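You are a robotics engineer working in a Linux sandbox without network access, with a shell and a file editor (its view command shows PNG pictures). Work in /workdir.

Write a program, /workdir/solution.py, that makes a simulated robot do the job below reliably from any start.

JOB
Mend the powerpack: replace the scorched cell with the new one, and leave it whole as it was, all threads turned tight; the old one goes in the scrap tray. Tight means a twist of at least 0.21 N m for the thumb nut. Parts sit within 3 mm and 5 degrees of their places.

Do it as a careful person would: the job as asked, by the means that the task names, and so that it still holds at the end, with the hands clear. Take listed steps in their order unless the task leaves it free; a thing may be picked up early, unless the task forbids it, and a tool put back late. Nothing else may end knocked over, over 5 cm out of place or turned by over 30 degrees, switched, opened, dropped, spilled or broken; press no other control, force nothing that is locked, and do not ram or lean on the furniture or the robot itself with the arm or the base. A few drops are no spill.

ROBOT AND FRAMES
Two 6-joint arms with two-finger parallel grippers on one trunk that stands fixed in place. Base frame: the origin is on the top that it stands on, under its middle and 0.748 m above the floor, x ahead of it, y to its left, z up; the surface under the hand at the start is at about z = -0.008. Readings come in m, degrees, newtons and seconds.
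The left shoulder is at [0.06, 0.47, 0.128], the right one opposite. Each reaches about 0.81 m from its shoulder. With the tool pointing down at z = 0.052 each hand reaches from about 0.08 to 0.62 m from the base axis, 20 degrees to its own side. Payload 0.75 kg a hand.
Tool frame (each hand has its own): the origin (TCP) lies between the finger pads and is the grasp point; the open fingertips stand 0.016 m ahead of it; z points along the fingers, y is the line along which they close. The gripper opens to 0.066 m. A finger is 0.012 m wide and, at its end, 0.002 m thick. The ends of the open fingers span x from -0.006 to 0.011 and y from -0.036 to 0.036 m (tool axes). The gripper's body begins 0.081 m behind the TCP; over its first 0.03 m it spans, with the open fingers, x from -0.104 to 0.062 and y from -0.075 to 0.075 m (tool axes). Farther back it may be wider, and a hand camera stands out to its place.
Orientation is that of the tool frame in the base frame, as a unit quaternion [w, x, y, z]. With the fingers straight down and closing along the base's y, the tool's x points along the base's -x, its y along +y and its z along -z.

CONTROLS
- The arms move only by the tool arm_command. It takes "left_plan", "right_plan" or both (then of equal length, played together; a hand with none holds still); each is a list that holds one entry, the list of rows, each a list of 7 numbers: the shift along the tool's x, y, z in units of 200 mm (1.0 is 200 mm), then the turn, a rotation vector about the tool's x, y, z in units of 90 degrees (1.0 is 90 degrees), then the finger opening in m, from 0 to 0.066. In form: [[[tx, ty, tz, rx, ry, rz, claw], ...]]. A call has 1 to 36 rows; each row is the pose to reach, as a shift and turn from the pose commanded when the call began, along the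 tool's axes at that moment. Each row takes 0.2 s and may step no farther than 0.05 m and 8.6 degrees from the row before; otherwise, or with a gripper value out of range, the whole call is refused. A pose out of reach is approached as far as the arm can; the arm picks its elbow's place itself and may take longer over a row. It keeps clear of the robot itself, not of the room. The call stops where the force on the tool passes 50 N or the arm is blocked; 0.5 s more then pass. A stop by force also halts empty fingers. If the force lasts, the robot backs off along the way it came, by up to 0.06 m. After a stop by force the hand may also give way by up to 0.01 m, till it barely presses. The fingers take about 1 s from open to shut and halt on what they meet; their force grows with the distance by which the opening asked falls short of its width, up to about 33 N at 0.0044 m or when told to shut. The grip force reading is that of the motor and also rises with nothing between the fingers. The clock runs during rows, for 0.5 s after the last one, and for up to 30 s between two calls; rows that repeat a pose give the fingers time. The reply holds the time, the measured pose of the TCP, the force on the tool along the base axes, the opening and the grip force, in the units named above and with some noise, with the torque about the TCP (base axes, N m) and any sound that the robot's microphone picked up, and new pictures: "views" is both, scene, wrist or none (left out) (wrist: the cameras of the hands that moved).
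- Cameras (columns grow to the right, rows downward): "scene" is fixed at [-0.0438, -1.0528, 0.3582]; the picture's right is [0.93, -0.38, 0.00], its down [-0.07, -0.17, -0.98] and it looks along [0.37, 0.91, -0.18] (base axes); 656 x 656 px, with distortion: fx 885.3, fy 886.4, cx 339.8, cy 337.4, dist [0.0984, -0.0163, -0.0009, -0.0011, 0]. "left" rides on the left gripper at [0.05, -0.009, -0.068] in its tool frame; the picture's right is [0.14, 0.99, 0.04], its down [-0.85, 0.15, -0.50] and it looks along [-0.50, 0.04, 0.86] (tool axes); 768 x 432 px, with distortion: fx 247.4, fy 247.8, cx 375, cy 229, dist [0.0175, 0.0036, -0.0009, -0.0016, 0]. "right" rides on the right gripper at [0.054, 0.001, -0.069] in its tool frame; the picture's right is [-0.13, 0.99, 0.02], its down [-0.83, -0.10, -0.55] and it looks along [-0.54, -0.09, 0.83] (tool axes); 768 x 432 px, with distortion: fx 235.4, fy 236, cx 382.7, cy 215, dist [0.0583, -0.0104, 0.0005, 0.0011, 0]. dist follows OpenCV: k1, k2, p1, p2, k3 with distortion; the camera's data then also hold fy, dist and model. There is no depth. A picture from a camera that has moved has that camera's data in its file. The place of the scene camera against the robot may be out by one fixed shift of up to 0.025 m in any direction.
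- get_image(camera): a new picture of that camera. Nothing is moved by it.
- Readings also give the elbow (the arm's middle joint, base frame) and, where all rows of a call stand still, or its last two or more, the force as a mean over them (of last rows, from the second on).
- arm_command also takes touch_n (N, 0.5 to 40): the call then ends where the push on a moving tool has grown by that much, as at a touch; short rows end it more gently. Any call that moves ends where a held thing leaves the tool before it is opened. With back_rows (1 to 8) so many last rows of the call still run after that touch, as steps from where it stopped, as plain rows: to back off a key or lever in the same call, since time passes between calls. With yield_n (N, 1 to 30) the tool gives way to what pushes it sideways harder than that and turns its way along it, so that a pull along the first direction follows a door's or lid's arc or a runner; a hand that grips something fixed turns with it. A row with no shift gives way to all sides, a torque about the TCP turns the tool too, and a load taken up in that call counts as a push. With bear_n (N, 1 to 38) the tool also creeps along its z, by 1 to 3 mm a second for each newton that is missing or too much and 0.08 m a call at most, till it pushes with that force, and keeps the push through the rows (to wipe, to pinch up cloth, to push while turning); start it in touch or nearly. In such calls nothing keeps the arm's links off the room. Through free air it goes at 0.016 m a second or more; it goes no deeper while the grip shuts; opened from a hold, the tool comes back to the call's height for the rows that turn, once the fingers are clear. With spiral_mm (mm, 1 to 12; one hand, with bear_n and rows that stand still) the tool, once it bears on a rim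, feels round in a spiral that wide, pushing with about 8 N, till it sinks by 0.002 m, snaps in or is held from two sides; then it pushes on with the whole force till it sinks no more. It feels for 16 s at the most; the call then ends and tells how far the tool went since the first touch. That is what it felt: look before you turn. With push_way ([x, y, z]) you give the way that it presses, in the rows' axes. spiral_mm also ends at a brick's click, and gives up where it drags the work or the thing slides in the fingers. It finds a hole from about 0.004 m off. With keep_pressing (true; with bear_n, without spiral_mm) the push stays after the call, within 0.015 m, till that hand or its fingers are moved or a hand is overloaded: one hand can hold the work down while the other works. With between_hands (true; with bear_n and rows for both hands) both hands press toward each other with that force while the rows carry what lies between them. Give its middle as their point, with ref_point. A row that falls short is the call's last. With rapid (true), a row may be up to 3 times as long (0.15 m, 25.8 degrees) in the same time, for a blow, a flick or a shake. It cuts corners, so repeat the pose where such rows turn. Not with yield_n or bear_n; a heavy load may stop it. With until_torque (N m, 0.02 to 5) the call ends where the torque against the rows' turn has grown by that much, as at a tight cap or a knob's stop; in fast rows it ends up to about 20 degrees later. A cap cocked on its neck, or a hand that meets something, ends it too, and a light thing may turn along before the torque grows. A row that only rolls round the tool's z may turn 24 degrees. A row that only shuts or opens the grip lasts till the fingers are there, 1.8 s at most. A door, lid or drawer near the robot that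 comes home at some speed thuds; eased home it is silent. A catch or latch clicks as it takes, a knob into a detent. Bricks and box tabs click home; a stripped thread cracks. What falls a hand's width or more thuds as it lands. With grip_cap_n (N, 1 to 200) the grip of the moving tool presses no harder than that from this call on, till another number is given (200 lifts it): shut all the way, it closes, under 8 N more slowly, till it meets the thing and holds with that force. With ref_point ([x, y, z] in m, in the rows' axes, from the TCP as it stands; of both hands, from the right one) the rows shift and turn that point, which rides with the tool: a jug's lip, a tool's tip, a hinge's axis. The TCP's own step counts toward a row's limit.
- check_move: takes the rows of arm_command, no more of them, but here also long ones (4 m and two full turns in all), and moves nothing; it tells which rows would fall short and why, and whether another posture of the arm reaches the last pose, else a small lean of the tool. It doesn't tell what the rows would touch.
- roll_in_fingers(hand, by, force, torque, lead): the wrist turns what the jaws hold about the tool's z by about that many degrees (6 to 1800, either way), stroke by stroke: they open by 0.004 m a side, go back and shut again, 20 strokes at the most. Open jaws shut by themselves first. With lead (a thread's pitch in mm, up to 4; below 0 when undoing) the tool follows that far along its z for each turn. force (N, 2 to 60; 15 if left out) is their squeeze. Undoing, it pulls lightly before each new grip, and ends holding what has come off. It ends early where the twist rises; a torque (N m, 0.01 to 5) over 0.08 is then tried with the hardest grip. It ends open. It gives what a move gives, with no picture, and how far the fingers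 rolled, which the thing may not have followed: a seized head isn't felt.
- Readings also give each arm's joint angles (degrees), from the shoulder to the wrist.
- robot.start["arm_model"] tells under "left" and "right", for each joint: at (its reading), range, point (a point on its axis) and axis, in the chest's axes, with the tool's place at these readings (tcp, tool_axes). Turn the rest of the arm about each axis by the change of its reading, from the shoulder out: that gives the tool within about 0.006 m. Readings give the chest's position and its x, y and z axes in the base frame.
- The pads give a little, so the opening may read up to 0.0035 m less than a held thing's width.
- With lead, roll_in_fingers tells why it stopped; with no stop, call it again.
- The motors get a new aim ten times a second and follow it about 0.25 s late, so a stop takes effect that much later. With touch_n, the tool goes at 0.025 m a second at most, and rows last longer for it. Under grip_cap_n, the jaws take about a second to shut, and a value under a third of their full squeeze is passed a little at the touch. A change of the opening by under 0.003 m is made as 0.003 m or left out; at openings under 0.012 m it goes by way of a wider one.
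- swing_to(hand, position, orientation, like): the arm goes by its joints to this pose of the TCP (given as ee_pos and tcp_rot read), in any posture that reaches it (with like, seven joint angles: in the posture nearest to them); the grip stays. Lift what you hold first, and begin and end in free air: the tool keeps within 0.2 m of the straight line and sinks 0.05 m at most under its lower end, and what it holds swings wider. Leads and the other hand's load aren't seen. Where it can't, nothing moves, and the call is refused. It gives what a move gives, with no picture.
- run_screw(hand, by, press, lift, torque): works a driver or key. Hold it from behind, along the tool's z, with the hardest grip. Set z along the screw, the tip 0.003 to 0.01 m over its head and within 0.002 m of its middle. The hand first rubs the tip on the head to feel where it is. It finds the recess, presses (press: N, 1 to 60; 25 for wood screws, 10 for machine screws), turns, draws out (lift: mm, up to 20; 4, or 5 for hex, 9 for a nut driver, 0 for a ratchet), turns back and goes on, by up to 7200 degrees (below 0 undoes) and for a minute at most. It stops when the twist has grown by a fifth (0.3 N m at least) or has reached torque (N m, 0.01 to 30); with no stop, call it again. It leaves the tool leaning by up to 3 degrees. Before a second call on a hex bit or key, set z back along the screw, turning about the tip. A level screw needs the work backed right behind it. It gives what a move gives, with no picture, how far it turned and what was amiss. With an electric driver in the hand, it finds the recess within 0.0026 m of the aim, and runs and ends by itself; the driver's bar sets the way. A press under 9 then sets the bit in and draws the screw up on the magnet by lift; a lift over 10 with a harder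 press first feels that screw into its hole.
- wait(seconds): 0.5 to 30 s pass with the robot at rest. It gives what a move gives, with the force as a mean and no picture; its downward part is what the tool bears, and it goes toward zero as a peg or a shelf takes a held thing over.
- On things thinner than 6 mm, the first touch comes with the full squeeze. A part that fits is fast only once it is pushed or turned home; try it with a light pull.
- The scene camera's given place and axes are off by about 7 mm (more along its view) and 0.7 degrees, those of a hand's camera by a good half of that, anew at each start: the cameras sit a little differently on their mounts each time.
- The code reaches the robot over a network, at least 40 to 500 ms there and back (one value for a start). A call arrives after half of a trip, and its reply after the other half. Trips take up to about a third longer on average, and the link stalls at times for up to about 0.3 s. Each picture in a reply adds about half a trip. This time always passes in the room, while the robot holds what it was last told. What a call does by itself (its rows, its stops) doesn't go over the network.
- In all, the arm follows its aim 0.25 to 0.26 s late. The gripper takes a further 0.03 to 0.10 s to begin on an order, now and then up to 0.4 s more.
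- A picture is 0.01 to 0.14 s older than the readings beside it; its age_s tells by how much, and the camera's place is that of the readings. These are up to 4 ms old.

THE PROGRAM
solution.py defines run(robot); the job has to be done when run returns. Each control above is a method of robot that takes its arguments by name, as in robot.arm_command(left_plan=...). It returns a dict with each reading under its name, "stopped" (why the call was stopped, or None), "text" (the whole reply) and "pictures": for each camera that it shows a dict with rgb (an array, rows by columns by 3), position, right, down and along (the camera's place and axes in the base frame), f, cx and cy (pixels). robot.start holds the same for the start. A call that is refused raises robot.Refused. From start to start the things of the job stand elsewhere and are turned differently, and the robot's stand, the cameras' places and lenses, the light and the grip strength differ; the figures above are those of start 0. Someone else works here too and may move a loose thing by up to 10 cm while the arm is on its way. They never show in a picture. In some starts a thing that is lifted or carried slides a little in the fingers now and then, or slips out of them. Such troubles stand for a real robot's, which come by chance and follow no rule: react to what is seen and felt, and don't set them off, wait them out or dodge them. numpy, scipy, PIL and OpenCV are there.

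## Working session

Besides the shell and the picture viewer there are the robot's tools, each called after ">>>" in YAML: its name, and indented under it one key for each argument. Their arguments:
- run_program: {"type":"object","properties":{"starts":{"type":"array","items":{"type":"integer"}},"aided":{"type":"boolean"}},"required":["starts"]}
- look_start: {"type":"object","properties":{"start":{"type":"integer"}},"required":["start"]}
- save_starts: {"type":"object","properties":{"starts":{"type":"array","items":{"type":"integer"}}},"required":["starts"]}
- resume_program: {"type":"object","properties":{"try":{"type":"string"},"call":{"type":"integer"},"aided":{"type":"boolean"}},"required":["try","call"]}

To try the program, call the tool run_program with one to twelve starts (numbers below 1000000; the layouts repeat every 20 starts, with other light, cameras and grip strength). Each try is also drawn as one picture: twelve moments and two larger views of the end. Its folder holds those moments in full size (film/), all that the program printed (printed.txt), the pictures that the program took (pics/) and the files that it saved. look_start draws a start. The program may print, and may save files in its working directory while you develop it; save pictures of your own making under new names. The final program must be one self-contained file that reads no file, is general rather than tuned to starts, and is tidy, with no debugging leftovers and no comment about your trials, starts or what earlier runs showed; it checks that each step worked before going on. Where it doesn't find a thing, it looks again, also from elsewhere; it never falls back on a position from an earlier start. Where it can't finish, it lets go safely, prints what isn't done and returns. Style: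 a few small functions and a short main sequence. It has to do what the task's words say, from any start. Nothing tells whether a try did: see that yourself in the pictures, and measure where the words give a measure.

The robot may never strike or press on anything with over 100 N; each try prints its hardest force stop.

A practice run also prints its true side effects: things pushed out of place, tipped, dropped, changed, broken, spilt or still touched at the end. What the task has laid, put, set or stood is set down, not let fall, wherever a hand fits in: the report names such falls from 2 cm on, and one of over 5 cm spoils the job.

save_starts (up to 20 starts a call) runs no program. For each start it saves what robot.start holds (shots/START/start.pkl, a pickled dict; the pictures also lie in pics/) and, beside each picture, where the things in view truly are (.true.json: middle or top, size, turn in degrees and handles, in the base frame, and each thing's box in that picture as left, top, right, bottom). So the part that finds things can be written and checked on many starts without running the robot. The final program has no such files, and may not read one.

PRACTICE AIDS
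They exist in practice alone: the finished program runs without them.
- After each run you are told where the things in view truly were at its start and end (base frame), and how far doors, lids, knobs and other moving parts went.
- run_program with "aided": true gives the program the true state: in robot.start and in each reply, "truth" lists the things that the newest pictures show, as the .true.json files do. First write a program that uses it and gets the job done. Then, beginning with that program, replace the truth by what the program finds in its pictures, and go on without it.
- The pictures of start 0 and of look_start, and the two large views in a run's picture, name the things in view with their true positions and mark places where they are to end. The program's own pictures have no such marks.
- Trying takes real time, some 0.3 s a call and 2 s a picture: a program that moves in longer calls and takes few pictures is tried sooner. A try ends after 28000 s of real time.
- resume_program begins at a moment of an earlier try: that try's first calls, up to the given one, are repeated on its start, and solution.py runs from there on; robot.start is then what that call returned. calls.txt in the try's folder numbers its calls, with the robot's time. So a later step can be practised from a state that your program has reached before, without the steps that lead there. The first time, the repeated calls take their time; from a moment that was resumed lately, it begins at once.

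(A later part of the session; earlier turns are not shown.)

```bash
cd /workdir && cat src/30_vision.py src/40_arm.py
```

```text
# ---------------------------------------------------------------- vision

STANDING = np.array([20 * MM, 20 * MM, 3 * MM, 0.5 * DEG, 0.5 * DEG, 20 * DEG])
ANYHOW = np.array([20 * MM] * 3 + [6 * DEG] * 3)


class View:
    """One picture with its camera's pose and the bodies that block its sight."""

    def __init__(self, picture, T, blinds=()):
        self.picture, self.T, self.blinds = picture, T, list(blinds)
        self.rgb = cv2.GaussianBlur(picture["rgb"].astype(np.float32), (0, 0), 0.7)
        self.log = np.log(self.rgb + 30)
        self.dist = np.array(picture.get("dist", np.zeros(5)), float)
        self.focal = np.array([picture["f"], picture.get("fy", picture["f"])])
        self.centre = np.array([picture["cx"], picture["cy"]])

    @property
    def eye(self):
        return self.T[:3, 3]

    def project(self, points):
        seen = (points - self.eye) @ self.T[:3, :3]
        depth = np.maximum(seen[..., 2], 1e-4)
        x, y = seen[..., 0] / depth, seen[..., 1] / depth
        k1, k2, p1, p2, _ = self.dist
        r = np.minimum(x * x + y * y, 3.5)
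        grow = 1 + k1 * r + k2 * r * r + 2 * np.clip(p1 * y + p2 * x, -0.1, 0.1)
        return np.stack([x * grow + p2 * r, y * grow + p1 * r], -1) * self.focal + self.centre

    def ground(self, pixel, z):
        """Where the pixel's ray meets the height z."""
        ideal = cv2.undistortPoints(((pixel - self.centre) / self.focal).reshape(1, 1, 2), np.eye(3), self.dist)
        ray = self.T[:3, :3] @ np.r_[ideal.ravel(), 1]
        return self.eye + ray * (z - self.eye[2]) / min(ray[2], -1e-3)

    def shows(self, points, bodies=()):
        pixels = self.project(points)
        shown = ((pixels > 4) & (pixels < np.array(self.rgb.shape[1::-1]) - 5)).all(-1)
        for body in self.blinds + list(bodies):
            shown[shown] = ~body.hides(self.eye, points[shown])
        return shown

    def edges_near(self, points, ways, reach):
        """For each model point: the normal, and the places and strengths of edges along it."""
        pixels = self.project(points)
        tangent = unit(self.project(points + 1e-4 * ways) - pixels)
        normal = tangent[:, ::-1] * (1, -1)
        steps = np.arange(-reach - 2, reach + 3.0)
        grid = pixels[:, None] + steps[:, None] * normal[:, None]
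        profile = sum(sample(self.log, grid + k * tangent[:, None]) for k in (-1.5, 0, 1.5)) / 3
        slope = norm(profile[:, 2:] - profile[:, :-2], axis=2)
        a, b, c = slope[:, :-2], slope[:, 1:-1], slope[:, 2:]
        peak = (b > a) & (b >= c)
        offsets = steps[2:-2] + np.where(peak, (a - c) / np.minimum(a - 2 * b + c, -1e-6) / 2, 0)
        return normal, (pixels * normal).sum(1)[:, None] + offsets, peak * np.clip((b - 0.04) / 0.2, 0, 1)

    def fit(self, body, others=(), slack=STANDING, reaches=(9, 5, 3, 2)):
        """Draw the body's edges onto the picture's; returns the share of them that found support."""
        first, prior, weight = body.T, np.diag(slack ** -2.0), np.zeros(1)
        for reach in reaches:
            points, ways = body.outline(self.eye, 3 / self.focal[0])
            shown = self.shows(body.world(points), [body, *others])
            if shown.sum() < 10:
                return 0.0
            points, ways = points[shown], ways[shown]
            normal, places, strengths = self.edges_near(body.world(points), ways @ body.T[:3, :3].T, reach)
            rows = np.arange(len(points))
            for spread in reach * np.array([0.6, 0.5, 0.4, 0.35]):
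                nudged = body.world(points) + 1e-5 * np.r_[np.zeros((1, 3)), body.T[:3, :3].T][:, None]
                across = (self.project(nudged) * normal).sum(-1)
                slopes = (across[1:] - across[0]).T / 1e-5
                jacobian = np.c_[slopes, np.cross(points * body.size, slopes)] / (2 * spread)
                misses = (places - across[0][:, None]) / spread
                weights = strengths * np.exp(-misses ** 2 / 2)
                best = weights.argmax(1)
                miss, weight = misses[rows, best] / 2, weights[rows, best]
                step = np.linalg.solve(jacobian.T @ (jacobian * weight[:, None]) + prior,
                                       jacobian.T @ (weight * miss) - prior @ twist(inv(first) @ body.T))
                body.T = body.T @ pose(step[:3], step[3:])
        return weight.sum() / (len(weight) + 4)

    def best_fit(self, body, guesses, others=(), slack=STANDING, reaches=(9, 5, 3, 2)):
        """Fit from each guess and leave the body at the best outcome."""
        outcomes = [(0.0, body.T)]
        for guess in guesses:
            body.T = guess
            outcomes.append((self.fit(body, others, slack, reaches), body.T))
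        score, body.T = max(outcomes, key=lambda outcome: outcome[0])
        return score


def sample(image, pixels):
    pixels = np.clip(pixels, -9, 9999).astype(np.float32)
    return cv2.remap(image, pixels[..., 0], pixels[..., 1], cv2.INTER_LINEAR, borderMode=cv2.BORDER_REPLICATE)


def camera_pose(picture):
    axes = np.array([picture["right"], picture["down"], picture["along"]], float).T
    return pose(picture["position"], Rotation.from_matrix(axes).as_rotvec())


def around(T, spread):
    """The pose and four neighbours of it, as first guesses."""
    return [T] + [T @ flat(x * spread, y * spread) for x, y in product(ENDS, ENDS)]


# ---------------------------------------------------------------- arms

JOINTS = [0, 1, 3, 4, 5, 6]
SHAKE = np.array([0.7, 0.0, -1.2, 1.2, 1.5, 1.4]) * DEG


class Arm:
    """One arm: its kinematics, its calibration and its motions, in true poses."""

    def __init__(self, robot, side, start):
        self.robot, self.side = robot, side
        model, chest = start["arm_model"][side], np.array(start["chest position"])
        self.zero = np.radians(model["at"])[JOINTS]
        self.limits = np.radians(model["range"])[JOINTS]
        self.points = np.array(model["point"])[JOINTS] + chest
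        self.axes = unit(np.array(model["axis"])[JOINTS])
        self.tool = pose(model["tcp"] + chest, Rotation.from_matrix(np.array(model["tool_axes"]).T).as_rotvec())
        self.points[5], self.axes[5] = self.tool[:3, 3], self.tool[:3, 2] * np.sign(self.axes[5] @ self.tool[:3, 2])
        self.shoulder = self.points[1]
        self.inward = -np.sign(self.shoulder[1])
        self.errors = np.zeros(15)
        self.mount = inv(self.read_pose(start)) @ camera_pose(start["pictures"][side])
        self.claw, self.load, self.grip = OPEN, None, None
        self.note(start)
        self.aim = self.q

    def forward(self, q):
        """The tool's pose as the motors read it, and its Jacobian."""
        T, axes, points = np.eye(4), [], []
        for axis, point, angle in zip(self.axes, self.points, q - self.zero):
            axes.append(T[:3, :3] @ axis)
            points.append(carry(T, point))
            hinge = pose(turn=axis * angle)
            hinge[:3, 3] = point - hinge[:3, :3] @ point
            T = T @ hinge
        T = T @ self.tool
        return T, np.c_[np.cross(axes, T[:3, 3] - points), axes].T

    def true(self, q):
        return pose(self.errors[6:9]) @ self.forward(q + self.errors[:6])[0]

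    def camera(self, q):
        return self.true(q) @ pose(self.errors[9:12], self.errors[12:15]) @ self.mount

    def bearing(self, place):
        return np.arctan2(place[1] - self.shoulder[1], place[0] - self.shoulder[0])

    def out(self, turn, radius, z):
        """The place at that radius from the shoulder, turned from ahead toward the other arm."""
        return np.r_[self.shoulder[:2] + radius * np.array([np.cos(turn), self.inward * np.sin(turn)]), z]

    def joints(self, T, margin=2 * DEG):
        """The joint readings that put the hand truly at T, or None."""
        goal, bearing = pose(-self.errors[6:9]) @ T, self.bearing(T[:3, 3])
        roll = wrap(bearing - np.arctan2(-T[0, 1], T[1, 1]))
        q = np.array([self.inward * bearing, 0.3, 1.2, 0, 1.5, self.inward * roll])
        for _ in range(16):
            now, jacobian = self.forward(q)
            miss = gap_between(now, goal)
            if np.abs(miss).max() < 1e-5:
                q -= self.errors[:6]
                return q if (np.abs(q - self.limits.mean(1)) < np.ptp(self.limits, axis=1) / 2 - margin).all() else None
            step = np.linalg.solve(jacobian.T @ jacobian + 1e-7 * np.eye(6), jacobian.T @ miss)
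            q += step * min(1, 0.6 / np.abs(step).max())
        return None

    def solve(self, T):
        q = self.joints(T)
        if q is None:
            raise Trouble(f"the {self.side} hand cannot reach {T[:3, 3].round(3)}")
        return q

    def read_pose(self, reply):
        w, x, y, z = reply[self.side + "_tcp_rot"]
        return pose(reply[self.side + "_ee_pos"], Rotation.from_quat([x, y, z, w]).as_rotvec())

    def note(self, reply):
        """Take in the readings; the tool's place sharpens the coarse joint angles."""
        q = np.radians(reply[self.side + "_joint angles"])[JOINTS]
        now, jacobian = self.forward(q)
        trust = np.repeat([10.0, 1.2], 3)
        self.q = q + np.linalg.lstsq(np.r_[jacobian * trust[:, None], np.eye(6)],
                                     np.r_[gap_between(now, self.read_pose(reply)) * trust, np.zeros(6)], rcond=None)[0]
        self.reply, self.gap = reply, reply[self.side + "_finger_gap"]

    @property
    def hand(self):
        return self.true(self.q)

    def play(self, aims, claws=None, **options):
        """Command the joint aims, one a row; False if the arm was stopped."""
        claws = np.clip(claws or [self.claw] * len(aims), 0, OPEN).tolist()
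        self.claw = claws[-1]
        for first in range(0, len(aims), 36):
            batch, origin = aims[first:first + 36], inv(self.forward(self.aim)[0])
            steps = [twist(origin @ self.forward(q)[0]) / np.repeat([0.2, np.pi / 2], 3) for q in batch]
            plan = [[step.tolist() + [claw] for step, claw in zip(steps, claws[first:])]]
            self.note(self.robot.arm_command(**{self.side + "_plan": plan}, **options))
            self.aim = batch[-1]
            if self.reply["stopped"]:
                self.aim = self.q
                return False
        return True

    def anchor(self, aim):
        """Command a nearby aim in absolute terms, since rows only give steps."""
        T = self.forward(aim)[0]
        x, y, z, w = Rotation.from_matrix(T[:3, :3]).as_quat().tolist()
        self.note(self.robot.swing_to(hand=self.side, position=T[:3, 3].tolist(), orientation=[w, x, y, z]))
        self.aim = aim

    def set_claw(self, opening, **options):
        self.claw = float(np.clip(opening, 0, OPEN))
        self.play([self.aim] * 2, **options)

    def droop(self, q):
        """How far the shoulder trails its aim while it lifts."""
        reach = norm(self.forward(q)[0][:2, 3] - self.shoulder[:2])
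        return np.array([0, -5.2 * DEG * reach, 0, 0, 0, 0])

    def poised(self):
        """The aim that leaves every joint in the middle of its friction."""
        return self.q + 0.55 * self.droop(self.q) - np.eye(6)[2] * 0.15 * DEG

    def follow(self, path, pace=0.03, **options):
        """Go along joint waypoints, easing in and out; pace is about the metres a row."""
        path = np.array([self.q, *path])
        marks = np.r_[0, np.cumsum(norm(np.diff(path, axis=0) * (0.5, 0.45, 0.3, 0.3, 0.3, 0.25), axis=1) + 1e-9)]
        speeds = []
        while sum(speeds) < marks[-1]:
            speeds.insert(len(speeds) // 2, min(pace, 0.003 * (len(speeds) + 1)))
        along = np.cumsum(speeds) / sum(speeds) * marks[-1]
        lead, last, aims = self.aim - self.q, self.q, []
        for q in np.array([np.interp(along, marks, column) for column in path.T]).T:
            wanted = self.droop(q) if q[1] < last[1] else np.zeros(6)
            lead = lead + (wanted - lead) * np.r_[0.5, min(0.7, abs(q[1] - last[1]) / (0.4 * DEG)), [0.5] * 4]
            aims.append(q + lead)
            last = q
        return self.play(aims + aims[-1:], **options)

    def line(self, A, B):
        count = int(norm(A[:3, 3] - B[:3, 3]) / 0.02) + 1
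        return [self.solve(between(A, B, k / count)) for k in range(1, count + 1)]

    def slide(self, T, pace=0.015, **options):
        return self.follow(self.line(self.hand, T), pace, **options)

    def look(self):
        picture = self.robot.get_image(camera=self.side)["pictures"][self.side]
        view = View(picture, self.camera(self.q), [Body("fingers", self.hand, pieces=fingers(self.gap)[0])])
        view.q, view.gap = self.q, self.gap
        return view

    def hover(self, goal, height):
        """The goal's joints with only the shoulder raised."""
        return self.solve(goal) - np.eye(6)[1] * height / norm(goal[:2, 3] - self.shoulder[:2])

    def landing(self, goal, point):
        """The joints at which the shoulder alone brings the hand's point to its goal's height."""
        q = self.q.copy()
        for _ in range(3):
            now = carry(self.true(q), point)
            q[1] += (now[2] - carry(goal, point)[2]) / norm(now[:2] - self.shoulder[:2])
        return q

    def settle(self, goal, point=(0, 0, 0), tolerance=0.5 * MM, tries=6):
        """Shake the sticky joints into place, so that lowering the shoulder alone leads to the goal."""
        target, bias, poised = self.solve(goal), np.zeros(6), self.poised()
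        for attempt in range(tries):
            q = self.landing(goal, point)
            now, jacobian = self.true(q), self.forward(q + self.errors[:6])[1]
            jacobian[:3] += np.cross(jacobian[3:].T, now[:3, :3] @ point).T
            miss = gap_between(now @ pose(point), goal @ pose(point))
            if norm(miss[3:5]) > 0.9 * DEG and attempt < tries - 3 or norm(miss[:2]) > 3 * MM:
                wanted, moving = target, SHAKE != 0
            else:
                wanted = q + np.r_[0, 0, 0, np.linalg.solve(jacobian[[0, 1, 5], 3:], miss[[0, 1, 5]])]
                moving = np.abs(wanted - q) * (0, 0, 0, 0.2, 0.2, 0.1) > tolerance
            if not moving.any():
                return True
            middle = np.where(moving, wanted + bias, self.poised())
            middle[1] = poised[1]
            self.play([middle + moving * SHAKE * (-1) ** k * (1 - k / 9) for k in range(10)])
            bias += moving * 0.3 * (wanted - self.q)
        return False

    def dip(self, goal, point=(0, 0, 0), beyond=0.0):
        """Lower the shoulder alone to the goal's height, and by some more angle to press."""
        start, end = self.poised(), self.poised()
        end[1] = self.landing(goal, point)[1] + beyond - 0.3 * DEG
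        count = int(abs(end[1] - start[1]) / (0.4 * DEG)) + 2
        return self.play([*np.linspace(start, end, count), end])


def gap_between(A, B):
    """The shift and turn from A to B in base axes."""
    return np.r_[B[:3, 3] - A[:3, 3], Rotation.from_matrix(B[:3, :3] @ A[:3, :3].T).as_rotvec()]
```

```bash
cd /workdir && cat runs/008_start0/solution.py; cat dev/exp15.py
```

```text
import sys; sys.path.insert(0,'/workdir/dev')
from mend import *
from rec import *
def moved(pieces,T):
    out=[]
    for pl,e in pieces:
        e=e.copy();e[:,:3]=carry(T,e[:,:3]);e[:,3:6]=carry(T,e[:,3:6])
        out.append((None if pl is None else np.c_[pl[:,:3],pl[:,3]+pl[:,:3]@T[:3,3]],e))
    return out
PACK=SHAPES['base'][:1]+moved(SHAPES['hood'][:1],flat(z=.01))+moved(SHAPES['handle'],flat(z=.109))+[prism(ring(14.1,88*e),117.5,134.5) for e in ENDS]+[mark(ring(3,88*e),134.5) for e in ENDS]
def calib(a,pack,obs,W0):
    sig=np.r_[np.array([2,1,1.5,3,3,3])*DEG,[3*MM]*3,[1.5*MM]*3,[.3*DEG]*3,[.001]*3,.01,.003]
    def res(x):
        a.errors=x[:15];W=flat(*x[15:18])@W0@flat(yaw=x[18]);s=np.exp(x[19]);R=[]
        for q,M,su in obs:
            M=M.copy();M[:3,3]*=s/su
            R.append(twist(flat(z=-.1)@inv(W)@a.camera(q)@M@flat(z=.1)))
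        pack.T,pack.size=W,s
        return np.array(R)
    x=least_squares(lambda x:np.r_[(res(x)/np.repeat([.5*MM,.25*DEG],3)).ravel(),x/sig],np.zeros(20),x_scale=sig).x
    return res(x),x
def run(robot):
    R=Rec(robot);log=R.log
    a,b=Arm(R,'left',R.start),Arm(R,'right',R.start)
    tb=R.start['truth'][0];W0=flat(*tb['centre'][:2],tb['foot_top_z'][0],tb['yaw']*DEG)
    pack=Body('pack',W0,1.,PACK)
    a.anchor(a.q);b.anchor(b.q)
    b.follow([b.solve(down(b.out(0,.25,.3)))])
    v=a.look();f=Body('f',a.hand,pieces=fingers(a.gap)[1]);v.blinds=[]
    s=v.best_fit(f,around(a.hand,3*MM),slack=np.repeat([2.5*MM,.25*DEG],3));log('fingers',s,twist(inv(a.hand)@f.T))
    a.mount=inv(f.T)@v.T
    c=pack.world((0,0,.09));obs=[];be=a.bearing(c)
    for yaw,lean,d in((0,0,.26),(60,10,.24),(90,-10,.22),(30,-15,.2),(0,20,.3),(-40,15,.22),(-80,-5,.24),(-20,-10,.19)):
        G=down((0,0,0),be+yaw*DEG,lean*DEG);G[:3,3]=c-G[:3,:3]@(np.array([.05,0,-.07])+d*np.array([-.25,0,.97]))
        q=a.joints(G)
        if q is None:continue
        a.follow([q]);v=a.look()
        s=v.best_fit(pack,around(pack.T,10*MM),slack=ANYHOW,reaches=(14,9,5,3,2))
        obs.append((a.q,inv(v.T)@pack.T,pack.size));r,x=calib(a,pack,obs,W0)
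        log('view',s,gap_between(G,a.hand),r[-1])
    log(r.std(0),x[:6]/DEG,x[6:])
    pickle.dump((R.start,a.errors,a.mount,pack),open('state.pkl','wb'))
    for e,spot in((-1,(.36,.42)),):
        nut=Body('nut',pack.T@flat(.088*e,0,.117),pack.size)
        p=nut.world((0,0,.02))
        a.follow([a.solve(down(p+(0,0,.05),be))]);v=a.look()
        s=v.best_fit(nut,[nut.T@flat(yaw=k*15*DEG) for k in range(3)]);log('nut',s,twist(nut.T))
        G=down(nut.world((0,0,.019)),be+wrap(yaw_of(nut.T)+22.5*DEG-be,45*DEG))
        a.claw=.04;a.slide(flat(z=.025)@G);log(a.settle(G),gap_between(G,a.hand));a.dip(G);log('dip',gap_between(G,a.hand))
        v=a.look();log(v.fit(nut),twist(inv(a.hand)@nut.T))
        for k in range(4):
            r=R.roll_in_fingers(hand='left',by=-720,lead=-1.,force=20);a.note(r);log(r['text']);v=a.look();log([t for t in R.last['truth'] if 'nut' in t['name'] or 'base' in t['name']])
            if a.gap<.029:break
import sys; sys.path.insert(0,'/workdir/dev')
from mend import *
from rec import *
SEAT=dict(bar=75,pad=83,board=93,hood=10,handle=109)
TIP=dict(bar=0,pad=0,board=-1,hood=76,handle=15,nut=2,cell=46)
HOLE=dict(bar=0,pad=0,board=0,hood=96,handle=0,nut=0,cell=0)
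WIDE=dict(bar=36,pad=36,board=40,hood=56,handle=24,nut=27,cell=18)
def run(robot):
    R=Rec(robot);log=R.log
    st,err,mount,pack=pickle.load(open('/workdir/runs/008_start0/state.pkl','rb'))
    a=Arm(R,'left',st);a.errors=err;a.mount=mount;a.note(R.wait(seconds=.5));a.anchor(a.q)
    views=[];table=pack.T[2,3];U=np.repeat([MM,DEG],3)
    def look():
        v=a.look();views.append((R.npic,v.picture,v.T,a.hand,a.gap,R.last['truth']));pickle.dump(views,open('views.pkl','wb'));return v
    def tr(*n): return [(t['name'][-5:],t['centre'],t['yaw'],t['tilt']) for t in R.last['truth'] if any(k in t['name'] for k in n)]
    def go(G,z=.2):
        up=lambda T:flat(z=max(0,z-T[2,3]))@T
        a.follow(a.line(a.hand,up(a.hand))+[a.solve(up(G))]+a.line(up(G),G))
    def vant(c,yaw,d):
        G=down((0,0,0),yaw);G[:3,3]=c-G[:3,:3]@(np.array([.05,0,-.07])+d*np.array([-.4,0,.92]));return G
    def facing(T):b=a.bearing(T[:3,3]);return b+wrap(yaw_of(T)-b,np.pi)
    def poise(claw):
        mid=a.aim.copy();mid[1]=(a.q+.55*a.droop(a.q))[1];a.play([mid]*3,[a.claw,claw,claw])
    on=[];base=Body('base',flat(.3555,.1225,table,-80*DEG),pack.size)
    def seebase():
        go(vant(base.world((0,0,.11)),facing(base.T),.2));v=look()
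        p=Body('p',base.T,base.size,SHAPES['base']+[x for n in on for x in moved(SHAPES[n],flat(z=SEAT[n]*MM))])
        s=v.best_fit(p,around(p.T,4*MM));base.T=p.T
        s2=v.fit(base,[p],slack=np.r_[1,1,.05,.02,.02,.5]*U,reaches=(3,2));log('base',round(s,2),round(s2,2),twist(base.T)/U,twist(inv(p.T)@base.T)/U,tr('base',*on[-1:]))
        base.T=level(base.T@flat(z=.12))@flat(z=-.12)
    def take(b,yaw=None):
        k=b.kind;yaw=facing(b.T) if yaw is None else yaw
        go(vant(b.world((0,0,TIP[k]*MM+.01)),yaw,.2 if k in SEAT else .14));v=look();s=v.best_fit(b,around(b.T,3*MM) if k in SEAT else [b.T],reaches=(9,5,3,2) if k in SEAT else (4,3,2));log(k,round(s,2),twist(b.T)/U)
        b.T=level(b.T@flat(z=HOLE[k]*MM))@flat(z=-HOLE[k]*MM)
        G=down(b.world((0,0,(TIP[k]+15.5)*MM)),facing(b.T) if k in SEAT else yaw)
        if k!='nut':G=G@flat(-.002)
        a.claw=min(OPEN,(WIDE[k]+14)*MM);a.follow([a.hover(G,.035)]);a.settle(G);a.dip(G,beyond=.3*DEG);poise(0)
        b.held=inv(a.hand)@b.T;v=look();s=v.fit(b,slack=np.r_[1,3,1,1,1,2]*U,reaches=(9,5,3,2))
        log(' grip',a.gap,gap_between(G,a.hand)/U,'fit',round(s,2),twist(inv(a.hand@b.held)@b.T)/U);b.held=inv(a.hand)@b.T
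    def fit_on(b,home,entry,z):
        k=b.kind
        if k in SEAT and (home@inv(b.held))[:2,0]@(home[:2,3]-a.shoulder[:2])>0:home=home@flat(yaw=np.pi)
        H=home@inv(b.held);G=flat(z=entry)@H;pt=carry(b.held,(0,0,HOLE[k]*MM))
        go(flat(z=z)@G,G[2,3]+z)
        if z>.03:a.slide(flat(z=.02)@G)
        a.follow([a.hover(G,.012)]);v=look();b.T=a.hand@b.held;s=v.fit(b,slack=np.r_[1,3,1,1,1,2]*U);log(' held',round(s,2),twist(inv(a.hand@b.held)@b.T)/U,tr(k,'base'))
        n=R.n;ok=a.settle(G,pt);log(' settled',ok,R.n-n,gap_between(G@pose(pt),a.hand@pose(pt))/U)
        a.dip(G,pt,beyond=1.2*DEG);log(' dipped',gap_between(G@pose(pt),a.hand@pose(pt))/U);look()
        for i in range(3):
            if a.hand[2,3]<G[2,3]-.004:break
            J=a.forward(a.q)[1][[0,1,5],3:]
            a.play([a.aim+np.r_[0,0,0,np.linalg.solve(J,min(1,t/10,(35-t)/10)*np.array([.005*np.cos(t*1.),.005*np.sin(t*1.),2.5*DEG*np.sin(t*.62)]))] for t in range(36)])
            log(' wiggled',gap_between(G@pose(pt),a.hand@pose(pt))/U)
        else:raise Trouble('miss')
        a.slide(flat(z=-.002)@H,pace=.008);log(' home',gap_between(H,a.hand)/U)
        poise(min(OPEN,(WIDE[k]+10)*MM));a.slide(flat(z=.05)@H);a.claw=OPEN
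    on+=['bar','pad']
    for k,T in(('board',flat(.194,.15,table,-92*DEG)),('hood',flat(.356,.578,table,0)),('handle',flat(.354,.5,table,0))):
        a.claw=OPEN;seebase();b=Body(k,T,base.size)
        for i in range(3):
            a.claw=OPEN;take(b)
            if a.slide(flat(z=.12)@a.hand) and a.gap>.01:break
            a.claw=OPEN;a.slide(flat(z=.2-a.hand[2,3])@a.hand);look();t=tr(k)[0];log('again',t);b.T=flat(*t[1][:2],table,t[2]*DEG)
        fit_on(b,base.T@flat(z=SEAT[k]*MM),(129-SEAT[k]-HOLE[k])*MM,.03+HOLE[k]*MM);on.append(k)
    seebase()
    for e,T in((-1,flat(.357,.419,table,-167*DEG)),):
        b=Body('nut',T,base.size);take(b,wrap(yaw_of(T)+22.5*DEG,45*DEG))
        home=base.world((.088*e,0,.129));pt=b.held[:3,3]
        G=down(home,a.bearing(home)+158*DEG)@pose(-pt);go(flat(z=.03)@G);a.follow([a.hover(G,.01)]);log(a.settle(G,pt));look();log(tr('nut','base'))
        a.dip(G,pt,beyond=1.2*DEG);log(' dipped',gap_between(G@pose(pt),a.hand@pose(pt))/U);look();log(tr('nut'))
        start=a.aim.copy();r6=np.eye(6)[5]*a.inward;span=315*DEG
        for k in range(9):
            start[1]=a.q[1]+.5*DEG
            ok=a.play([start]*3+[start+r6*x for x in np.linspace(0,span,15 if k<6 else 32)[1:]]+[start+r6*span],[a.claw]+[0]*35,**({} if k<6 else dict(until_torque=.15)))
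            log(k,ok,gap_between(G,a.hand)[:3]/MM,a.gap,(a.aim-a.q)/DEG,a.reply['left_wrist_torque'],a.q[5]/DEG)
            if not ok:break
            mid=start.copy();mid[1]=a.q[1]+a.droop(a.q)[1]*.55
            a.play([mid+r6*span]*3+[mid+r6*x for x in np.linspace(span,0,15)[1:]],[0,0]+[.036]*15)
            v=look();b.T=flat(*home[:2],home[2]-.007-.000875*k,yaw_of(a.hand@b.held));log(v.fit(b,reaches=(5,3,2)),twist(inv(base.T)@b.T)/U,tr('nut','base'))
        look();log(tr('nut','base'))
```

```bash
cd /workdir && cat runs/012_start0/solution.py; cat dev/exp20.py; cat runs/023_start0/solution.py; cat dev/rec.py dev/common.py dev/show.py dev/calls.py dev/log.sh dev/build.sh
```

```text
import sys; sys.path.insert(0,'/workdir/dev')
from mend import *
from rec import *
def moved(pieces,T):
    out=[]
    for pl,e in pieces:
        e=e.copy();e[:,:3]=carry(T,e[:,:3]);e[:,3:6]=carry(T,e[:,3:6])
        out.append((None if pl is None else np.c_[pl[:,:3],pl[:,3]+pl[:,:3]@T[:3,3]],e))
    return out
PACK=SHAPES['base'][:1]+moved(SHAPES['hood'][:1],flat(z=.01))+moved(SHAPES['handle'],flat(z=.109))+[prism(ring(14.1,88*e),117.5,134.5) for e in ENDS]+[mark(ring(3,88*e),134.5) for e in ENDS]
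def calib(a,pack,obs,W0):
    sig=np.r_[np.array([2,1,1.5,3,3,3])*DEG,[3*MM]*3,[1.5*MM]*3,[.3*DEG]*3,[.001]*3,.01,.003]
    def res(x):
        a.errors=x[:15];W=flat(*x[15:18])@W0@flat(yaw=x[18]);s=np.exp(x[19]);R=[]
        for q,M,su in obs:
            M=M.copy();M[:3,3]*=s/su
            R.append(twist(flat(z=-.1)@inv(W)@a.camera(q)@M@flat(z=.1)))
        pack.T,pack.size=W,s
        return np.array(R)
    x=least_squares(lambda x:np.r_[(res(x)/np.repeat([.5*MM,.25*DEG],3)).ravel(),x/sig],np.zeros(20),x_scale=sig).x
    return res(x),x
def run(robot):
    R=Rec(robot);log=R.log
    st,err,mount,pack=pickle.load(open('/workdir/runs/008_start0/state.pkl','rb'))
    a=Arm(R,'left',st);a.errors=err;a.mount=mount;a.note(R.wait(seconds=.5));a.claw=.036;a.anchor(a.q)
    views=[]
    def look():
        v=a.look();views.append((R.npic,v.picture,v.T,a.hand,a.gap,R.last['truth']));pickle.dump(views,open('views.pkl','wb'));return v
    def tr(*n): return [(t['name'],t['centre'],t['yaw'],t['tilt']) for t in R.last['truth'] if any(k in t['name'] for k in n)]
    for e,spot in((1,(.41,.42)),):
        nut=Body('nut',pack.T@flat(.088*e,0,.117),pack.size)
        p=nut.world((0,0,.02));be=a.bearing(p)-148*DEG
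        v=look()
        s=v.best_fit(nut,[nut.T@flat(yaw=k*15*DEG) for k in range(3)]);log('nut',s,twist(nut.T))
        G=down(nut.world((0,0,.017)),be+wrap(yaw_of(nut.T)+22.5*DEG-be,45*DEG))
        a.follow([a.hover(G,.05)]);a.follow([a.hover(G,.025)]);log(gap_between(G,a.hand),a.settle(G),gap_between(G,a.hand));a.dip(G);log('dip',gap_between(G,a.hand),a.q/DEG)
        start=a.aim.copy();start[1]=a.q[1];r6=np.eye(6)[5]*-a.inward;span=315*DEG if abs(start[5]+r6[5]*315*DEG)<170*DEG else 270*DEG
        for k in range(18):
            z=a.hand[2,3];start[1]=a.q[1]
            mid=start+a.droop(a.q)*.55;pull=start+a.droop(a.q)*.7
            a.play([mid,mid,pull]+[pull+r6*x for x in np.linspace(0,span,15)[1:]]+[pull+r6*span],[a.claw]+[0]*17)
            log(k,'rose',round((a.hand[2,3]-z)*1000,1),'gap',a.gap,(a.aim-a.q)/DEG)
            if k==8:break
            mid[1]=a.q[1]+a.droop(a.q)[1]*.55
            a.play([mid+r6*span]*3+[mid+r6*x for x in np.linspace(span,0,15)[1:]],[0,0]+[.036]*15)
            if k>3:look();log(tr('nut','base'))
        a.follow([a.hover(a.hand,.05)]);look();log(tr('nut'))
        G=down((*spot,pack.T[2,3]+.019),a.bearing(spot));a.follow([a.solve(flat(z=.17)@G)]);a.slide(flat(z=.015)@G);a.dip(G,beyond=1*DEG);log(gap_between(G,a.hand));a.set_claw(.04);a.slide(flat(z=.2)@G);look();log(tr('nut'))
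    y0=yaw_of(pack.T);y0=a.bearing(pack.T[:3,3])+wrap(y0-a.bearing(pack.T[:3,3]),np.pi)
    def tour(z):
        c=pack.world((0,0,z));be=a.bearing(c)
        for yaw,lean,d in((0,0,.24),(90,10,.22),(90,-15,.22),(-90,-15,.22),(-90,20,.22)):
            G=down((0,0,0),y0+yaw*DEG,lean*DEG);G[:3,3]=c-G[:3,:3]@(np.array([.05,0,-.07])+d*np.array([-.25,0,.97]))
            q=a.joints(G)
            if q is None:continue
            a.claw=OPEN;a.follow([q]);look()
        log(R.last['truth'])
    for name,z,op,lift,spot in(('handle',.141,.045,.05,(.36,.50)),('hood',.100,.066,.145,(.36,.58))):
        G=down(pack.world((0,0,z)),y0);a.claw=op
        a.follow([a.solve(flat(z=.07)@G)]);look()
        a.follow([a.hover(G,.03)]);log(name,gap_between(G,a.hand),a.settle(G),gap_between(G,a.hand));a.dip(G);log('dip',gap_between(G,a.hand));look()
        a.set_claw(0);log('gap',a.gap,gap_between(G,a.hand));look()
        a.slide(flat(z=lift)@a.hand,pace=.008);log('lifted',a.gap,gap_between(G,a.hand));look();log(tr(name,'base'))
        P=down((*spot,G[2,3]-(.109 if name=='handle' else .01)),0)
        H=P.copy();H[2,3]=a.hand[2,3];a.follow([a.solve(H)]);a.slide(flat(z=.015)@P);a.dip(P,beyond=1*DEG);log(gap_between(P,a.hand));look();a.set_claw(op);a.slide(flat(z=.21-P[2,3])@P);look();log(tr(name))
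        tour(.1 if name=='handle' else .08)
import sys; sys.path.insert(0,'/workdir/dev')
from mend import *
from rec import *
SEAT=dict(bar=75,pad=83,board=93,hood=10,handle=109)
TIP=dict(bar=0,pad=0,board=-1,hood=76,handle=15,nut=2,cell=46)
HOLE=dict(bar=0,pad=0,board=0,hood=96,handle=0,nut=0,cell=0)
WIDE=dict(bar=36,pad=36,board=40,hood=56,handle=24,nut=27,cell=18)
def run(robot):
    R=Rec(robot);log=R.log
    st,err,mount,pack=pickle.load(open('/workdir/runs/008_start0/state.pkl','rb'))
    a=Arm(R,'left',st);a.errors=err;a.mount=mount;a.note(R.wait(seconds=.5));a.claw=0;a.anchor(a.q)
    views=[];table=pack.T[2,3];U=np.repeat([MM,DEG],3)
    def look():
        v=a.look();views.append((R.npic,v.picture,v.T,a.hand,a.gap,R.last['truth']));pickle.dump(views,open('views.pkl','wb'));return v
    def tr(*n): return [(t['name'][-5:],t['centre'],t['yaw'],t['tilt']) for t in R.last['truth'] if any(k in t['name'] for k in n)]
    def go(G,z=.2):
        up=lambda T:flat(z=max(0,z-T[2,3]))@T
        a.follow(a.line(a.hand,up(a.hand))+[a.solve(up(G))]+a.line(up(G),G))
    def vant(c,yaw,d):
        G=down((0,0,0),yaw);G[:3,3]=c-G[:3,:3]@(np.array([.05,0,-.07])+d*np.array([-.4,0,.92]));return G
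    def facing(T):b=a.bearing(T[:3,3]);return b+wrap(yaw_of(T)-b,np.pi)
    def poise(claw):
        mid=a.aim.copy();mid[1]=(a.q+.55*a.droop(a.q))[1];a.play([mid]*3,[a.claw,claw,claw])
    on=[];base=Body('base',flat(.3555,.1225,table,-80*DEG),pack.size)
    def seebase():
        go(vant(base.world((0,0,.11)),facing(base.T),.2));v=look()
        p=Body('p',base.T,base.size,SHAPES['base']+[x for n in on for x in moved(SHAPES[n],flat(z=SEAT[n]*MM))])
        s=v.best_fit(p,around(p.T,4*MM));base.T=p.T
        s2=v.fit(base,[p],slack=np.r_[1,1,.05,.02,.02,.5]*U,reaches=(3,2));log('base',round(s,2),round(s2,2),twist(base.T)/U,twist(inv(p.T)@base.T)/U,tr('base',*on[-1:]))
        base.T=level(base.T@flat(z=.12))@flat(z=-.12)
    def take(b,yaw=None):
        k=b.kind;yaw=facing(b.T) if yaw is None else yaw
        go(vant(b.world((0,0,TIP[k]*MM+.01)),yaw,.2 if k in SEAT else .14));v=look();s=v.best_fit(b,around(b.T,3*MM) if k in SEAT else [b.T],reaches=(9,5,3,2) if k in SEAT else (4,3,2));log(k,round(s,2),twist(b.T)/U)
        b.T=level(b.T@flat(z=HOLE[k]*MM))@flat(z=-HOLE[k]*MM)
        G=down(b.world((0,0,(TIP[k]+15.5)*MM)),facing(b.T) if k in SEAT else yaw)
        if k!='nut':G=G@flat(-.002)
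        a.claw=min(OPEN,(WIDE[k]+14)*MM);a.follow([a.hover(G,.035)]);a.settle(G);a.dip(G,beyond=.3*DEG);poise(0)
        b.held=inv(a.hand)@b.T;v=look();s=v.fit(b,slack=np.r_[1,3,1,1,1,2]*U,reaches=(9,5,3,2))
        log(' grip',a.gap,gap_between(G,a.hand)/U,'fit',round(s,2),twist(inv(a.hand@b.held)@b.T)/U);b.held=inv(a.hand)@b.T
    def fit_on(b,home,entry,z):
        k=b.kind
        if k in SEAT and (home@inv(b.held))[:2,0]@(home[:2,3]-a.shoulder[:2])>0:home=home@flat(yaw=np.pi)
        H=home@inv(b.held);G=flat(z=entry)@H;pt=carry(b.held,(0,0,HOLE[k]*MM))
        go(flat(z=z)@G,G[2,3]+z)
        if z>.03:a.slide(flat(z=.02)@G)
        a.follow([a.hover(G,.012)]);v=look();b.T=a.hand@b.held;s=v.fit(b,slack=np.r_[1,3,1,1,1,2]*U);log(' held',round(s,2),twist(inv(a.hand@b.held)@b.T)/U,tr(k,'base'))
        n=R.n;ok=a.settle(G,pt);log(' settled',ok,R.n-n,gap_between(G@pose(pt),a.hand@pose(pt))/U)
        a.dip(G,pt,beyond=1.2*DEG);log(' dipped',gap_between(G@pose(pt),a.hand@pose(pt))/U);look()
        for i in range(3):
            if a.hand[2,3]<G[2,3]-.004:break
            J=a.forward(a.q)[1][[0,1,5],3:]
            a.play([a.aim+np.r_[0,0,0,np.linalg.solve(J,min(1,t/10,(35-t)/10)*np.array([.005*np.cos(t*1.),.005*np.sin(t*1.),2.5*DEG*np.sin(t*.62)]))] for t in range(36)])
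            log(' wiggled',gap_between(G@pose(pt),a.hand@pose(pt))/U)
        else:raise Trouble('miss')
        a.slide(flat(z=-.002)@H,pace=.008);log(' home',gap_between(H,a.hand)/U)
        poise(min(OPEN,(WIDE[k]+10)*MM));a.slide(flat(z=.05)@H);a.claw=OPEN
    base.T=flat(.3562,.1231,table,-80.4*DEG);on+=['hood','handle'];e=-1
    b=Body('nut',flat(*carry(a.hand,[-.001,0,.0195]),-42*DEG),base.size);b.held=inv(a.hand)@b.T
    def up(h):
        t=a.q+a.droop(a.q);t[1]-=h/.39;a.play(list(np.linspace(a.q,t,10)))
    for trial,roll in enumerate((158,100,30,-40,-110,158)):
        up(.04);home=base.world((.088*e,0,.1295));pt=b.held[:3,3]
        G=down(home,a.bearing(home)+roll*DEG)@pose(-pt);a.follow([a.hover(G,.04)]);v=look()
        b.T=a.hand@b.held;s0=v.fit(b,slack=np.r_[1,1,1,2,2,4]*U,reaches=(5,3,2));b.held=inv(a.hand)@b.T;pt=b.held[:3,3]
        p=Body('p',base.T,base.size,SHAPES['base']+[x for n in on for x in moved(SHAPES[n],flat(z=SEAT[n]*MM))]);s1=v.best_fit(p,around(p.T,3*MM),[b]);base.T=p.T
        t=Body('s',p.T@flat(.088*e,0,.1295),base.size,[prism(ring(2.85),-12,-1)]);s2=v.fit(t,[b],slack=np.r_[2,2,.05,.05,.05,.05]*U,reaches=(5,3,2))
        log('see',np.array([s0,s1,s2]),pt/MM,tilt_of(b.held@pose(turn=(np.pi,0,0)))/DEG,t.T[:3,3]/MM,p.local(t.T[:3,3])/MM)
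        G=down(t.T[:3,3],a.bearing(home)+roll*DEG)@pose(-pt);err=lambda:gap_between(G@pose(pt),a.hand@pose(pt))/U
        a.dip(flat(z=.008)@G,pt);n=R.n;a.settle(G,pt);a.dip(G,pt,beyond=2.3*DEG);log(' dip',R.n-n,err(),(a.aim-a.q)/DEG)
        for i in range(3):
            if err()[2]<-2.5:break
            J=a.forward(a.q)[1][[0,1,5],3:];mid=a.q+np.r_[0,2*DEG,-.15*DEG,np.linalg.solve(J,np.r_[-err()[:2]*MM,0])]
            a.play([mid+np.r_[0,0,0,np.cos(t*.6),np.sin(t*.6),0]*DEG*(.7+.35*i) for t in range(12)]+[mid]);log('  wig',err(),(a.aim-a.q)/DEG)
        if err()[2]<-2.5:a.dip(flat(z=-.007)@G,pt,beyond=.5*DEG);log('   in',err())
    start=a.poised();r6=np.eye(6)[5]*a.inward;span=315*DEG
    for k in range(9):
        start[1]=a.q[1]+.5*DEG
        ok=a.play([start]*3+[start+r6*x for x in np.linspace(0,span,15 if k<6 else 32)[1:]]+[start+r6*span],[a.claw]+[0]*35,**({} if k<6 else dict(until_torque=.15)))
        log(k,ok,err()[:3],a.gap,(a.aim-a.q)/DEG,a.reply['left_wrist_torque'],a.q[5]/DEG)
        if not ok:break
        mid=start.copy();mid[1]=a.poised()[1]
        a.play([mid+r6*span]*3+[mid+r6*x for x in np.linspace(span,0,15)[1:]],[0,0]+[.036]*15)
        v=look();b.T=flat(*t.T[:2,3],home[2]-.0075-.000875*k,yaw_of(a.hand@b.held));log(v.fit(b,reaches=(5,3,2)),twist(inv(base.T)@b.T)/U,tr('nut','base')[:2])
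    look();log(tr('nut','base'))
import sys; sys.path.insert(0,'/workdir/dev')
from mend import *
from rec import *
SEAT=dict(bar=75,pad=83,board=93,hood=10,handle=109)
TIP=dict(bar=0,pad=0,board=-1,hood=76,handle=15,nut=2,cell=46)
HOLE=dict(bar=0,pad=0,board=0,hood=96,handle=0,nut=0,cell=0)
WIDE=dict(bar=36,pad=36,board=40,hood=56,handle=24,nut=27,cell=18)
def run(robot):
    R=Rec(robot);log=R.log
    st,err,mount,pack=pickle.load(open('/workdir/runs/008_start0/state.pkl','rb'))
    a=Arm(R,'left',st);a.errors=err;a.mount=mount;a.note(R.wait(seconds=.5));a.claw=0;a.anchor(a.q)
    views=[];table=pack.T[2,3];U=np.repeat([MM,DEG],3)
    def look():
        v=a.look();views.append((R.npic,v.picture,v.T,a.hand,a.gap,R.last['truth']));pickle.dump(views,open('views.pkl','wb'));return v
    def tr(*n): return [(t['name'][-5:],t['centre'],t['yaw'],t['tilt']) for t in R.last['truth'] if any(k in t['name'] for k in n)]
    def go(G,z=.2):
        up=lambda T:flat(z=max(0,z-T[2,3]))@T
        a.follow(a.line(a.hand,up(a.hand))+[a.solve(up(G))]+a.line(up(G),G))
    def vant(c,yaw,d):
        G=down((0,0,0),yaw);G[:3,3]=c-G[:3,:3]@(np.array([.05,0,-.07])+d*np.array([-.4,0,.92]));return G
    def facing(T):b=a.bearing(T[:3,3]);return b+wrap(yaw_of(T)-b,np.pi)
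    def poise(claw):
        mid=a.aim.copy();mid[1]=(a.q+.55*a.droop(a.q))[1];a.play([mid]*3,[a.claw,claw,claw])
    on=[];base=Body('base',flat(.3555,.1225,table,-80*DEG),pack.size)
    def seebase():
        go(vant(base.world((0,0,.11)),facing(base.T),.2));v=look()
        p=Body('p',base.T,base.size,SHAPES['base']+[x for n in on for x in moved(SHAPES[n],flat(z=SEAT[n]*MM))])
        s=v.best_fit(p,around(p.T,4*MM));base.T=p.T
        s2=v.fit(base,[p],slack=np.r_[1,1,.05,.02,.02,.5]*U,reaches=(3,2));log('base',round(s,2),round(s2,2),twist(base.T)/U,twist(inv(p.T)@base.T)/U,tr('base',*on[-1:]))
        base.T=level(base.T@flat(z=.12))@flat(z=-.12)
    def take(b,yaw=None):
        k=b.kind;yaw=facing(b.T) if yaw is None else yaw
        go(vant(b.world((0,0,TIP[k]*MM+.01)),yaw,.2 if k in SEAT else .14));v=look();s=v.best_fit(b,around(b.T,3*MM) if k in SEAT else [b.T],reaches=(9,5,3,2) if k in SEAT else (4,3,2));log(k,round(s,2),twist(b.T)/U)
        b.T=level(b.T@flat(z=HOLE[k]*MM))@flat(z=-HOLE[k]*MM)
        G=down(b.world((0,0,(TIP[k]+15.5)*MM)),facing(b.T) if k in SEAT else yaw)
        if k!='nut':G=G@flat(-.002)
        a.claw=min(OPEN,(WIDE[k]+14)*MM);a.follow([a.hover(G,.035)]);a.settle(G);a.dip(G,beyond=.3*DEG);poise(0)
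        b.held=inv(a.hand)@b.T;v=look();s=v.fit(b,slack=np.r_[1,3,1,1,1,2]*U,reaches=(9,5,3,2))
        log(' grip',a.gap,gap_between(G,a.hand)/U,'fit',round(s,2),twist(inv(a.hand@b.held)@b.T)/U);b.held=inv(a.hand)@b.T
    def fit_on(b,home,entry,z):
        k=b.kind
        if k in SEAT and (home@inv(b.held))[:2,0]@(home[:2,3]-a.shoulder[:2])>0:home=home@flat(yaw=np.pi)
        H=home@inv(b.held);G=flat(z=entry)@H;pt=carry(b.held,(0,0,HOLE[k]*MM))
        go(flat(z=z)@G,G[2,3]+z)
        if z>.03:a.slide(flat(z=.02)@G)
        a.follow([a.hover(G,.012)]);v=look();b.T=a.hand@b.held;s=v.fit(b,slack=np.r_[1,3,1,1,1,2]*U);log(' held',round(s,2),twist(inv(a.hand@b.held)@b.T)/U,tr(k,'base'))
        n=R.n;ok=a.settle(G,pt);log(' settled',ok,R.n-n,gap_between(G@pose(pt),a.hand@pose(pt))/U)
        a.dip(G,pt,beyond=1.2*DEG);log(' dipped',gap_between(G@pose(pt),a.hand@pose(pt))/U);look()
        for i in range(3):
            if a.hand[2,3]<G[2,3]-.004:break
            J=a.forward(a.q)[1][[0,1,5],3:]
            a.play([a.aim+np.r_[0,0,0,np.linalg.solve(J,min(1,t/10,(35-t)/10)*np.array([.005*np.cos(t*1.),.005*np.sin(t*1.),2.5*DEG*np.sin(t*.62)]))] for t in range(36)])
            log(' wiggled',gap_between(G@pose(pt),a.hand@pose(pt))/U)
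        else:raise Trouble('miss')
        a.slide(flat(z=-.002)@H,pace=.008);log(' home',gap_between(H,a.hand)/U)
        poise(min(OPEN,(WIDE[k]+10)*MM));a.slide(flat(z=.05)@H);a.claw=OPEN
    G=a.hand;err=lambda:gap_between(G,a.hand)/U;r6=np.eye(6)[5]*a.inward
    def step(d):
        a.play([a.aim+r6*d*DEG]*3);look();log(round((a.aim-a.q)[5]/DEG,2),a.reply['left_wrist_torque'][2],round(a.q[5]/DEG,2),a.gap,err()[:3],[t[1:] for t in tr('nut','base')[:2]]);return abs((a.aim-a.q)[5])/DEG
    a.play([a.poised()]*3+[a.poised()-r6*x*DEG for x in np.linspace(0,315,15)],[0,0]+[.036]*16);a.set_claw(0)
    for k in range(30):
        if step(10)>1.5:break
    for k in range(5):step(2)
    t=a.aim.copy();t[1]=a.q[1]+6*DEG;t[2]+=1.1*DEG;a.play(list(np.linspace(a.aim,t,6)));log('press',err(),a.reply['left_wrist_force'])
    for k in range(12):step(2)
"""dev only: records calls and replies"""
import pickle, numpy as np, time
np.set_printoptions(precision=2,suppress=True,linewidth=200)
class Rec:
    def __init__(s,robot):
        s.r=robot;s.start=robot.start;s.Refused=robot.Refused;s.n=0;s.npic=0;s.f=open('calls.pkl','wb');s.truth={};s.logf=open('log.txt','w');s.last=robot.start;s.t=0
    def log(s,*a):
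        print(f'[{s.n} p{s.npic}]',*a,file=s.logf,flush=True)
    def __getattr__(s,name):
        def call(**k):
            s.n+=1
            try: r=getattr(s.r,name)(**k)
            except s.Refused as e:
                s.log('REFUSED',name,e);raise
            if r.get('pictures'):s.npic+=1
            s.last=r;s.t=r.get('time_s',s.t)
            pickle.dump((s.n,s.npic,name,k,{a:b for a,b in r.items() if a!='pictures'}),s.f);s.f.flush()
            extra=[l for l in r['text'].split('\n') if not l.startswith(('left_','right_','chest','time_s','left joints','right joints','taken'))]
            extra=[l for l in extra if not l.startswith("stops so far")]
            if r.get("stopped") or (extra and name!='check_move'):s.log(name,'STOP' if r.get('stopped') else '',' | '.join(extra) or r.get('stopped'))
            return r
        return call
import json,pickle,numpy as np,cv2
from scipy.spatial.transform import Rotation as Rot
from scipy.optimize import least_squares
np.set_printoptions(precision=4,suppress=True,linewidth=170)
def camT(p):
    T=np.eye(4);R=np.array([p['right'],p['down'],p['along']],float).T
    u,_,v=np.linalg.svd(R);T[:3,:3]=u@v;T[:3,3]=p['position'];return T
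def proj(p,T,X):
    X=np.asarray(X,float).reshape(-1,3)
    c=(X-T[:3,3])@T[:3,:3];x=c[:,0]/c[:,2];y=c[:,1]/c[:,2]
    k1,k2,p1,p2,k3=p['dist'];r=x*x+y*y;g=1+k1*r+k2*r*r+k3*r**3
    return np.c_[p['f']*(x*g+2*p1*x*y+p2*(r+2*x*x))+p['cx'],p['fy']*(y*g+p1*(r+2*y*y)+2*p2*x*y)+p['cy']]
def loadpic(path):
    p=json.load(open(path+'.json'));p['rgb']=cv2.imread(path+'.png')[:,:,::-1].copy();return p
def things(i):
    T={}
    for c in ('scene','left','right'):
        for t in json.load(open(f'/workdir/shots/{i}/pics/000_{c}.true.json'))['things']:
            T[(t['name'],tuple(t.get('centre',t.get('top'))))]=t
    return list(T.values())
def boxpts(t):
    s=np.array(t['size'])/2
    P=np.array([[a,b,c] for a in(-1,1) for b in(-1,1) for c in(-1,1)])*s
    return Rot.from_euler('z',t['yaw'],degrees=True).apply(P)+t['centre']
def drawbox(im,p,T,t,col=(255,0,255),k=1):
    P=boxpts(t)
    for a in range(8):
        for b in range(a):
            if bin(a^b).count('1')==1:
                L=np.linspace(P[a],P[b],10)
                if (((L-T[:3,3])@T[:3,2])<0.02).any(): continue
                cv2.polylines(im,[np.int32((proj(p,T,L)+.5)*k*16-8)],False,col,1,cv2.LINE_AA,4)
import sys,glob,cv2,numpy as np,os
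# show.py run n n n ...  -> /tmp/a.png
if os.path.exists('/tmp/a.png'):os.remove('/tmp/a.png')
run=glob.glob(f'/workdir/runs/{sys.argv[1]}*')[0];ims=[]
pics=[p for p in sorted(glob.glob(f'{run}/pics/*.png'),key=lambda s:int(s.split('/')[-1].split('_')[0]))]
first=pics[0].split('/')[-1].split('_')[0];pics=[p for p in pics if p.split('/')[-1].split('_')[0]!=first] if first=='000' or os.environ.get('SKIP','1')=='1' else pics
for n in sys.argv[2:]:
    if n[0]=='f':f=glob.glob(f'{run}/film/{int(n[1:]):02d}_*.png')[0]
    else:f=(glob.glob(f'{run}/dbg/{int(n):03d}.jpg') or pics[int(n)-1:])[0]
    im=cv2.imread(f)
    k=min(768/im.shape[1],432/im.shape[0]);im=cv2.resize(im,None,fx=k,fy=k,interpolation=cv2.INTER_AREA)
    if f.endswith('png'):im=(255*(im/255.)**.75).astype('uint8')
    o=np.zeros((432,768,3),'uint8');o[:im.shape[0],:im.shape[1]]=im
    cv2.putText(o,n,(5,425),0,.7,(0,255,255),2);ims.append(o)
if len(ims)%2:ims.append(ims[0]*0)
cv2.imwrite('/tmp/a.png',np.vstack([np.hstack(ims[k:k+2]) for k in range(0,len(ims),2)]))
import pickle,sys,glob
f=open(glob.glob(f'/workdir/runs/{sys.argv[1]}*')[0]+'/calls.pkl','rb');a,b=map(int,sys.argv[2:4])
while 1:
    try:n,p,name,k,r=pickle.load(f)
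    except EOFError:break
    if a<=n<=b:
        s='right' if 'right_plan' in k or k.get('hand')=='right' else 'left'
        if name!='get_image':print(n,r['time_s'],len(k.get(s+'_plan',[[]])[0]),*[str(r[s+x]).replace(', ',' ') for x in('_ee_pos','_joint angles','_wrist_force','_wrist_torque','_finger_gap','_finger_force')],r['stopped'] or '')
        else:print(n,'pic',p,[(t['name'][-5:],t['centre'],t['yaw'],t['tilt']) for t in r.get('truth',[]) if any(x in t['name'] for x in sys.argv[4:])])
cat /workdir/runs/$1*/log.txt | sed -E 's/([0-9]\.[0-9]{4})[0-9]+/\1/g; s/ +/ /g; s/\[ /[/g; s/, / /g' | cut -c1-${2:-250}
cd /workdir && cat src/*.py > dev/mend.py
```

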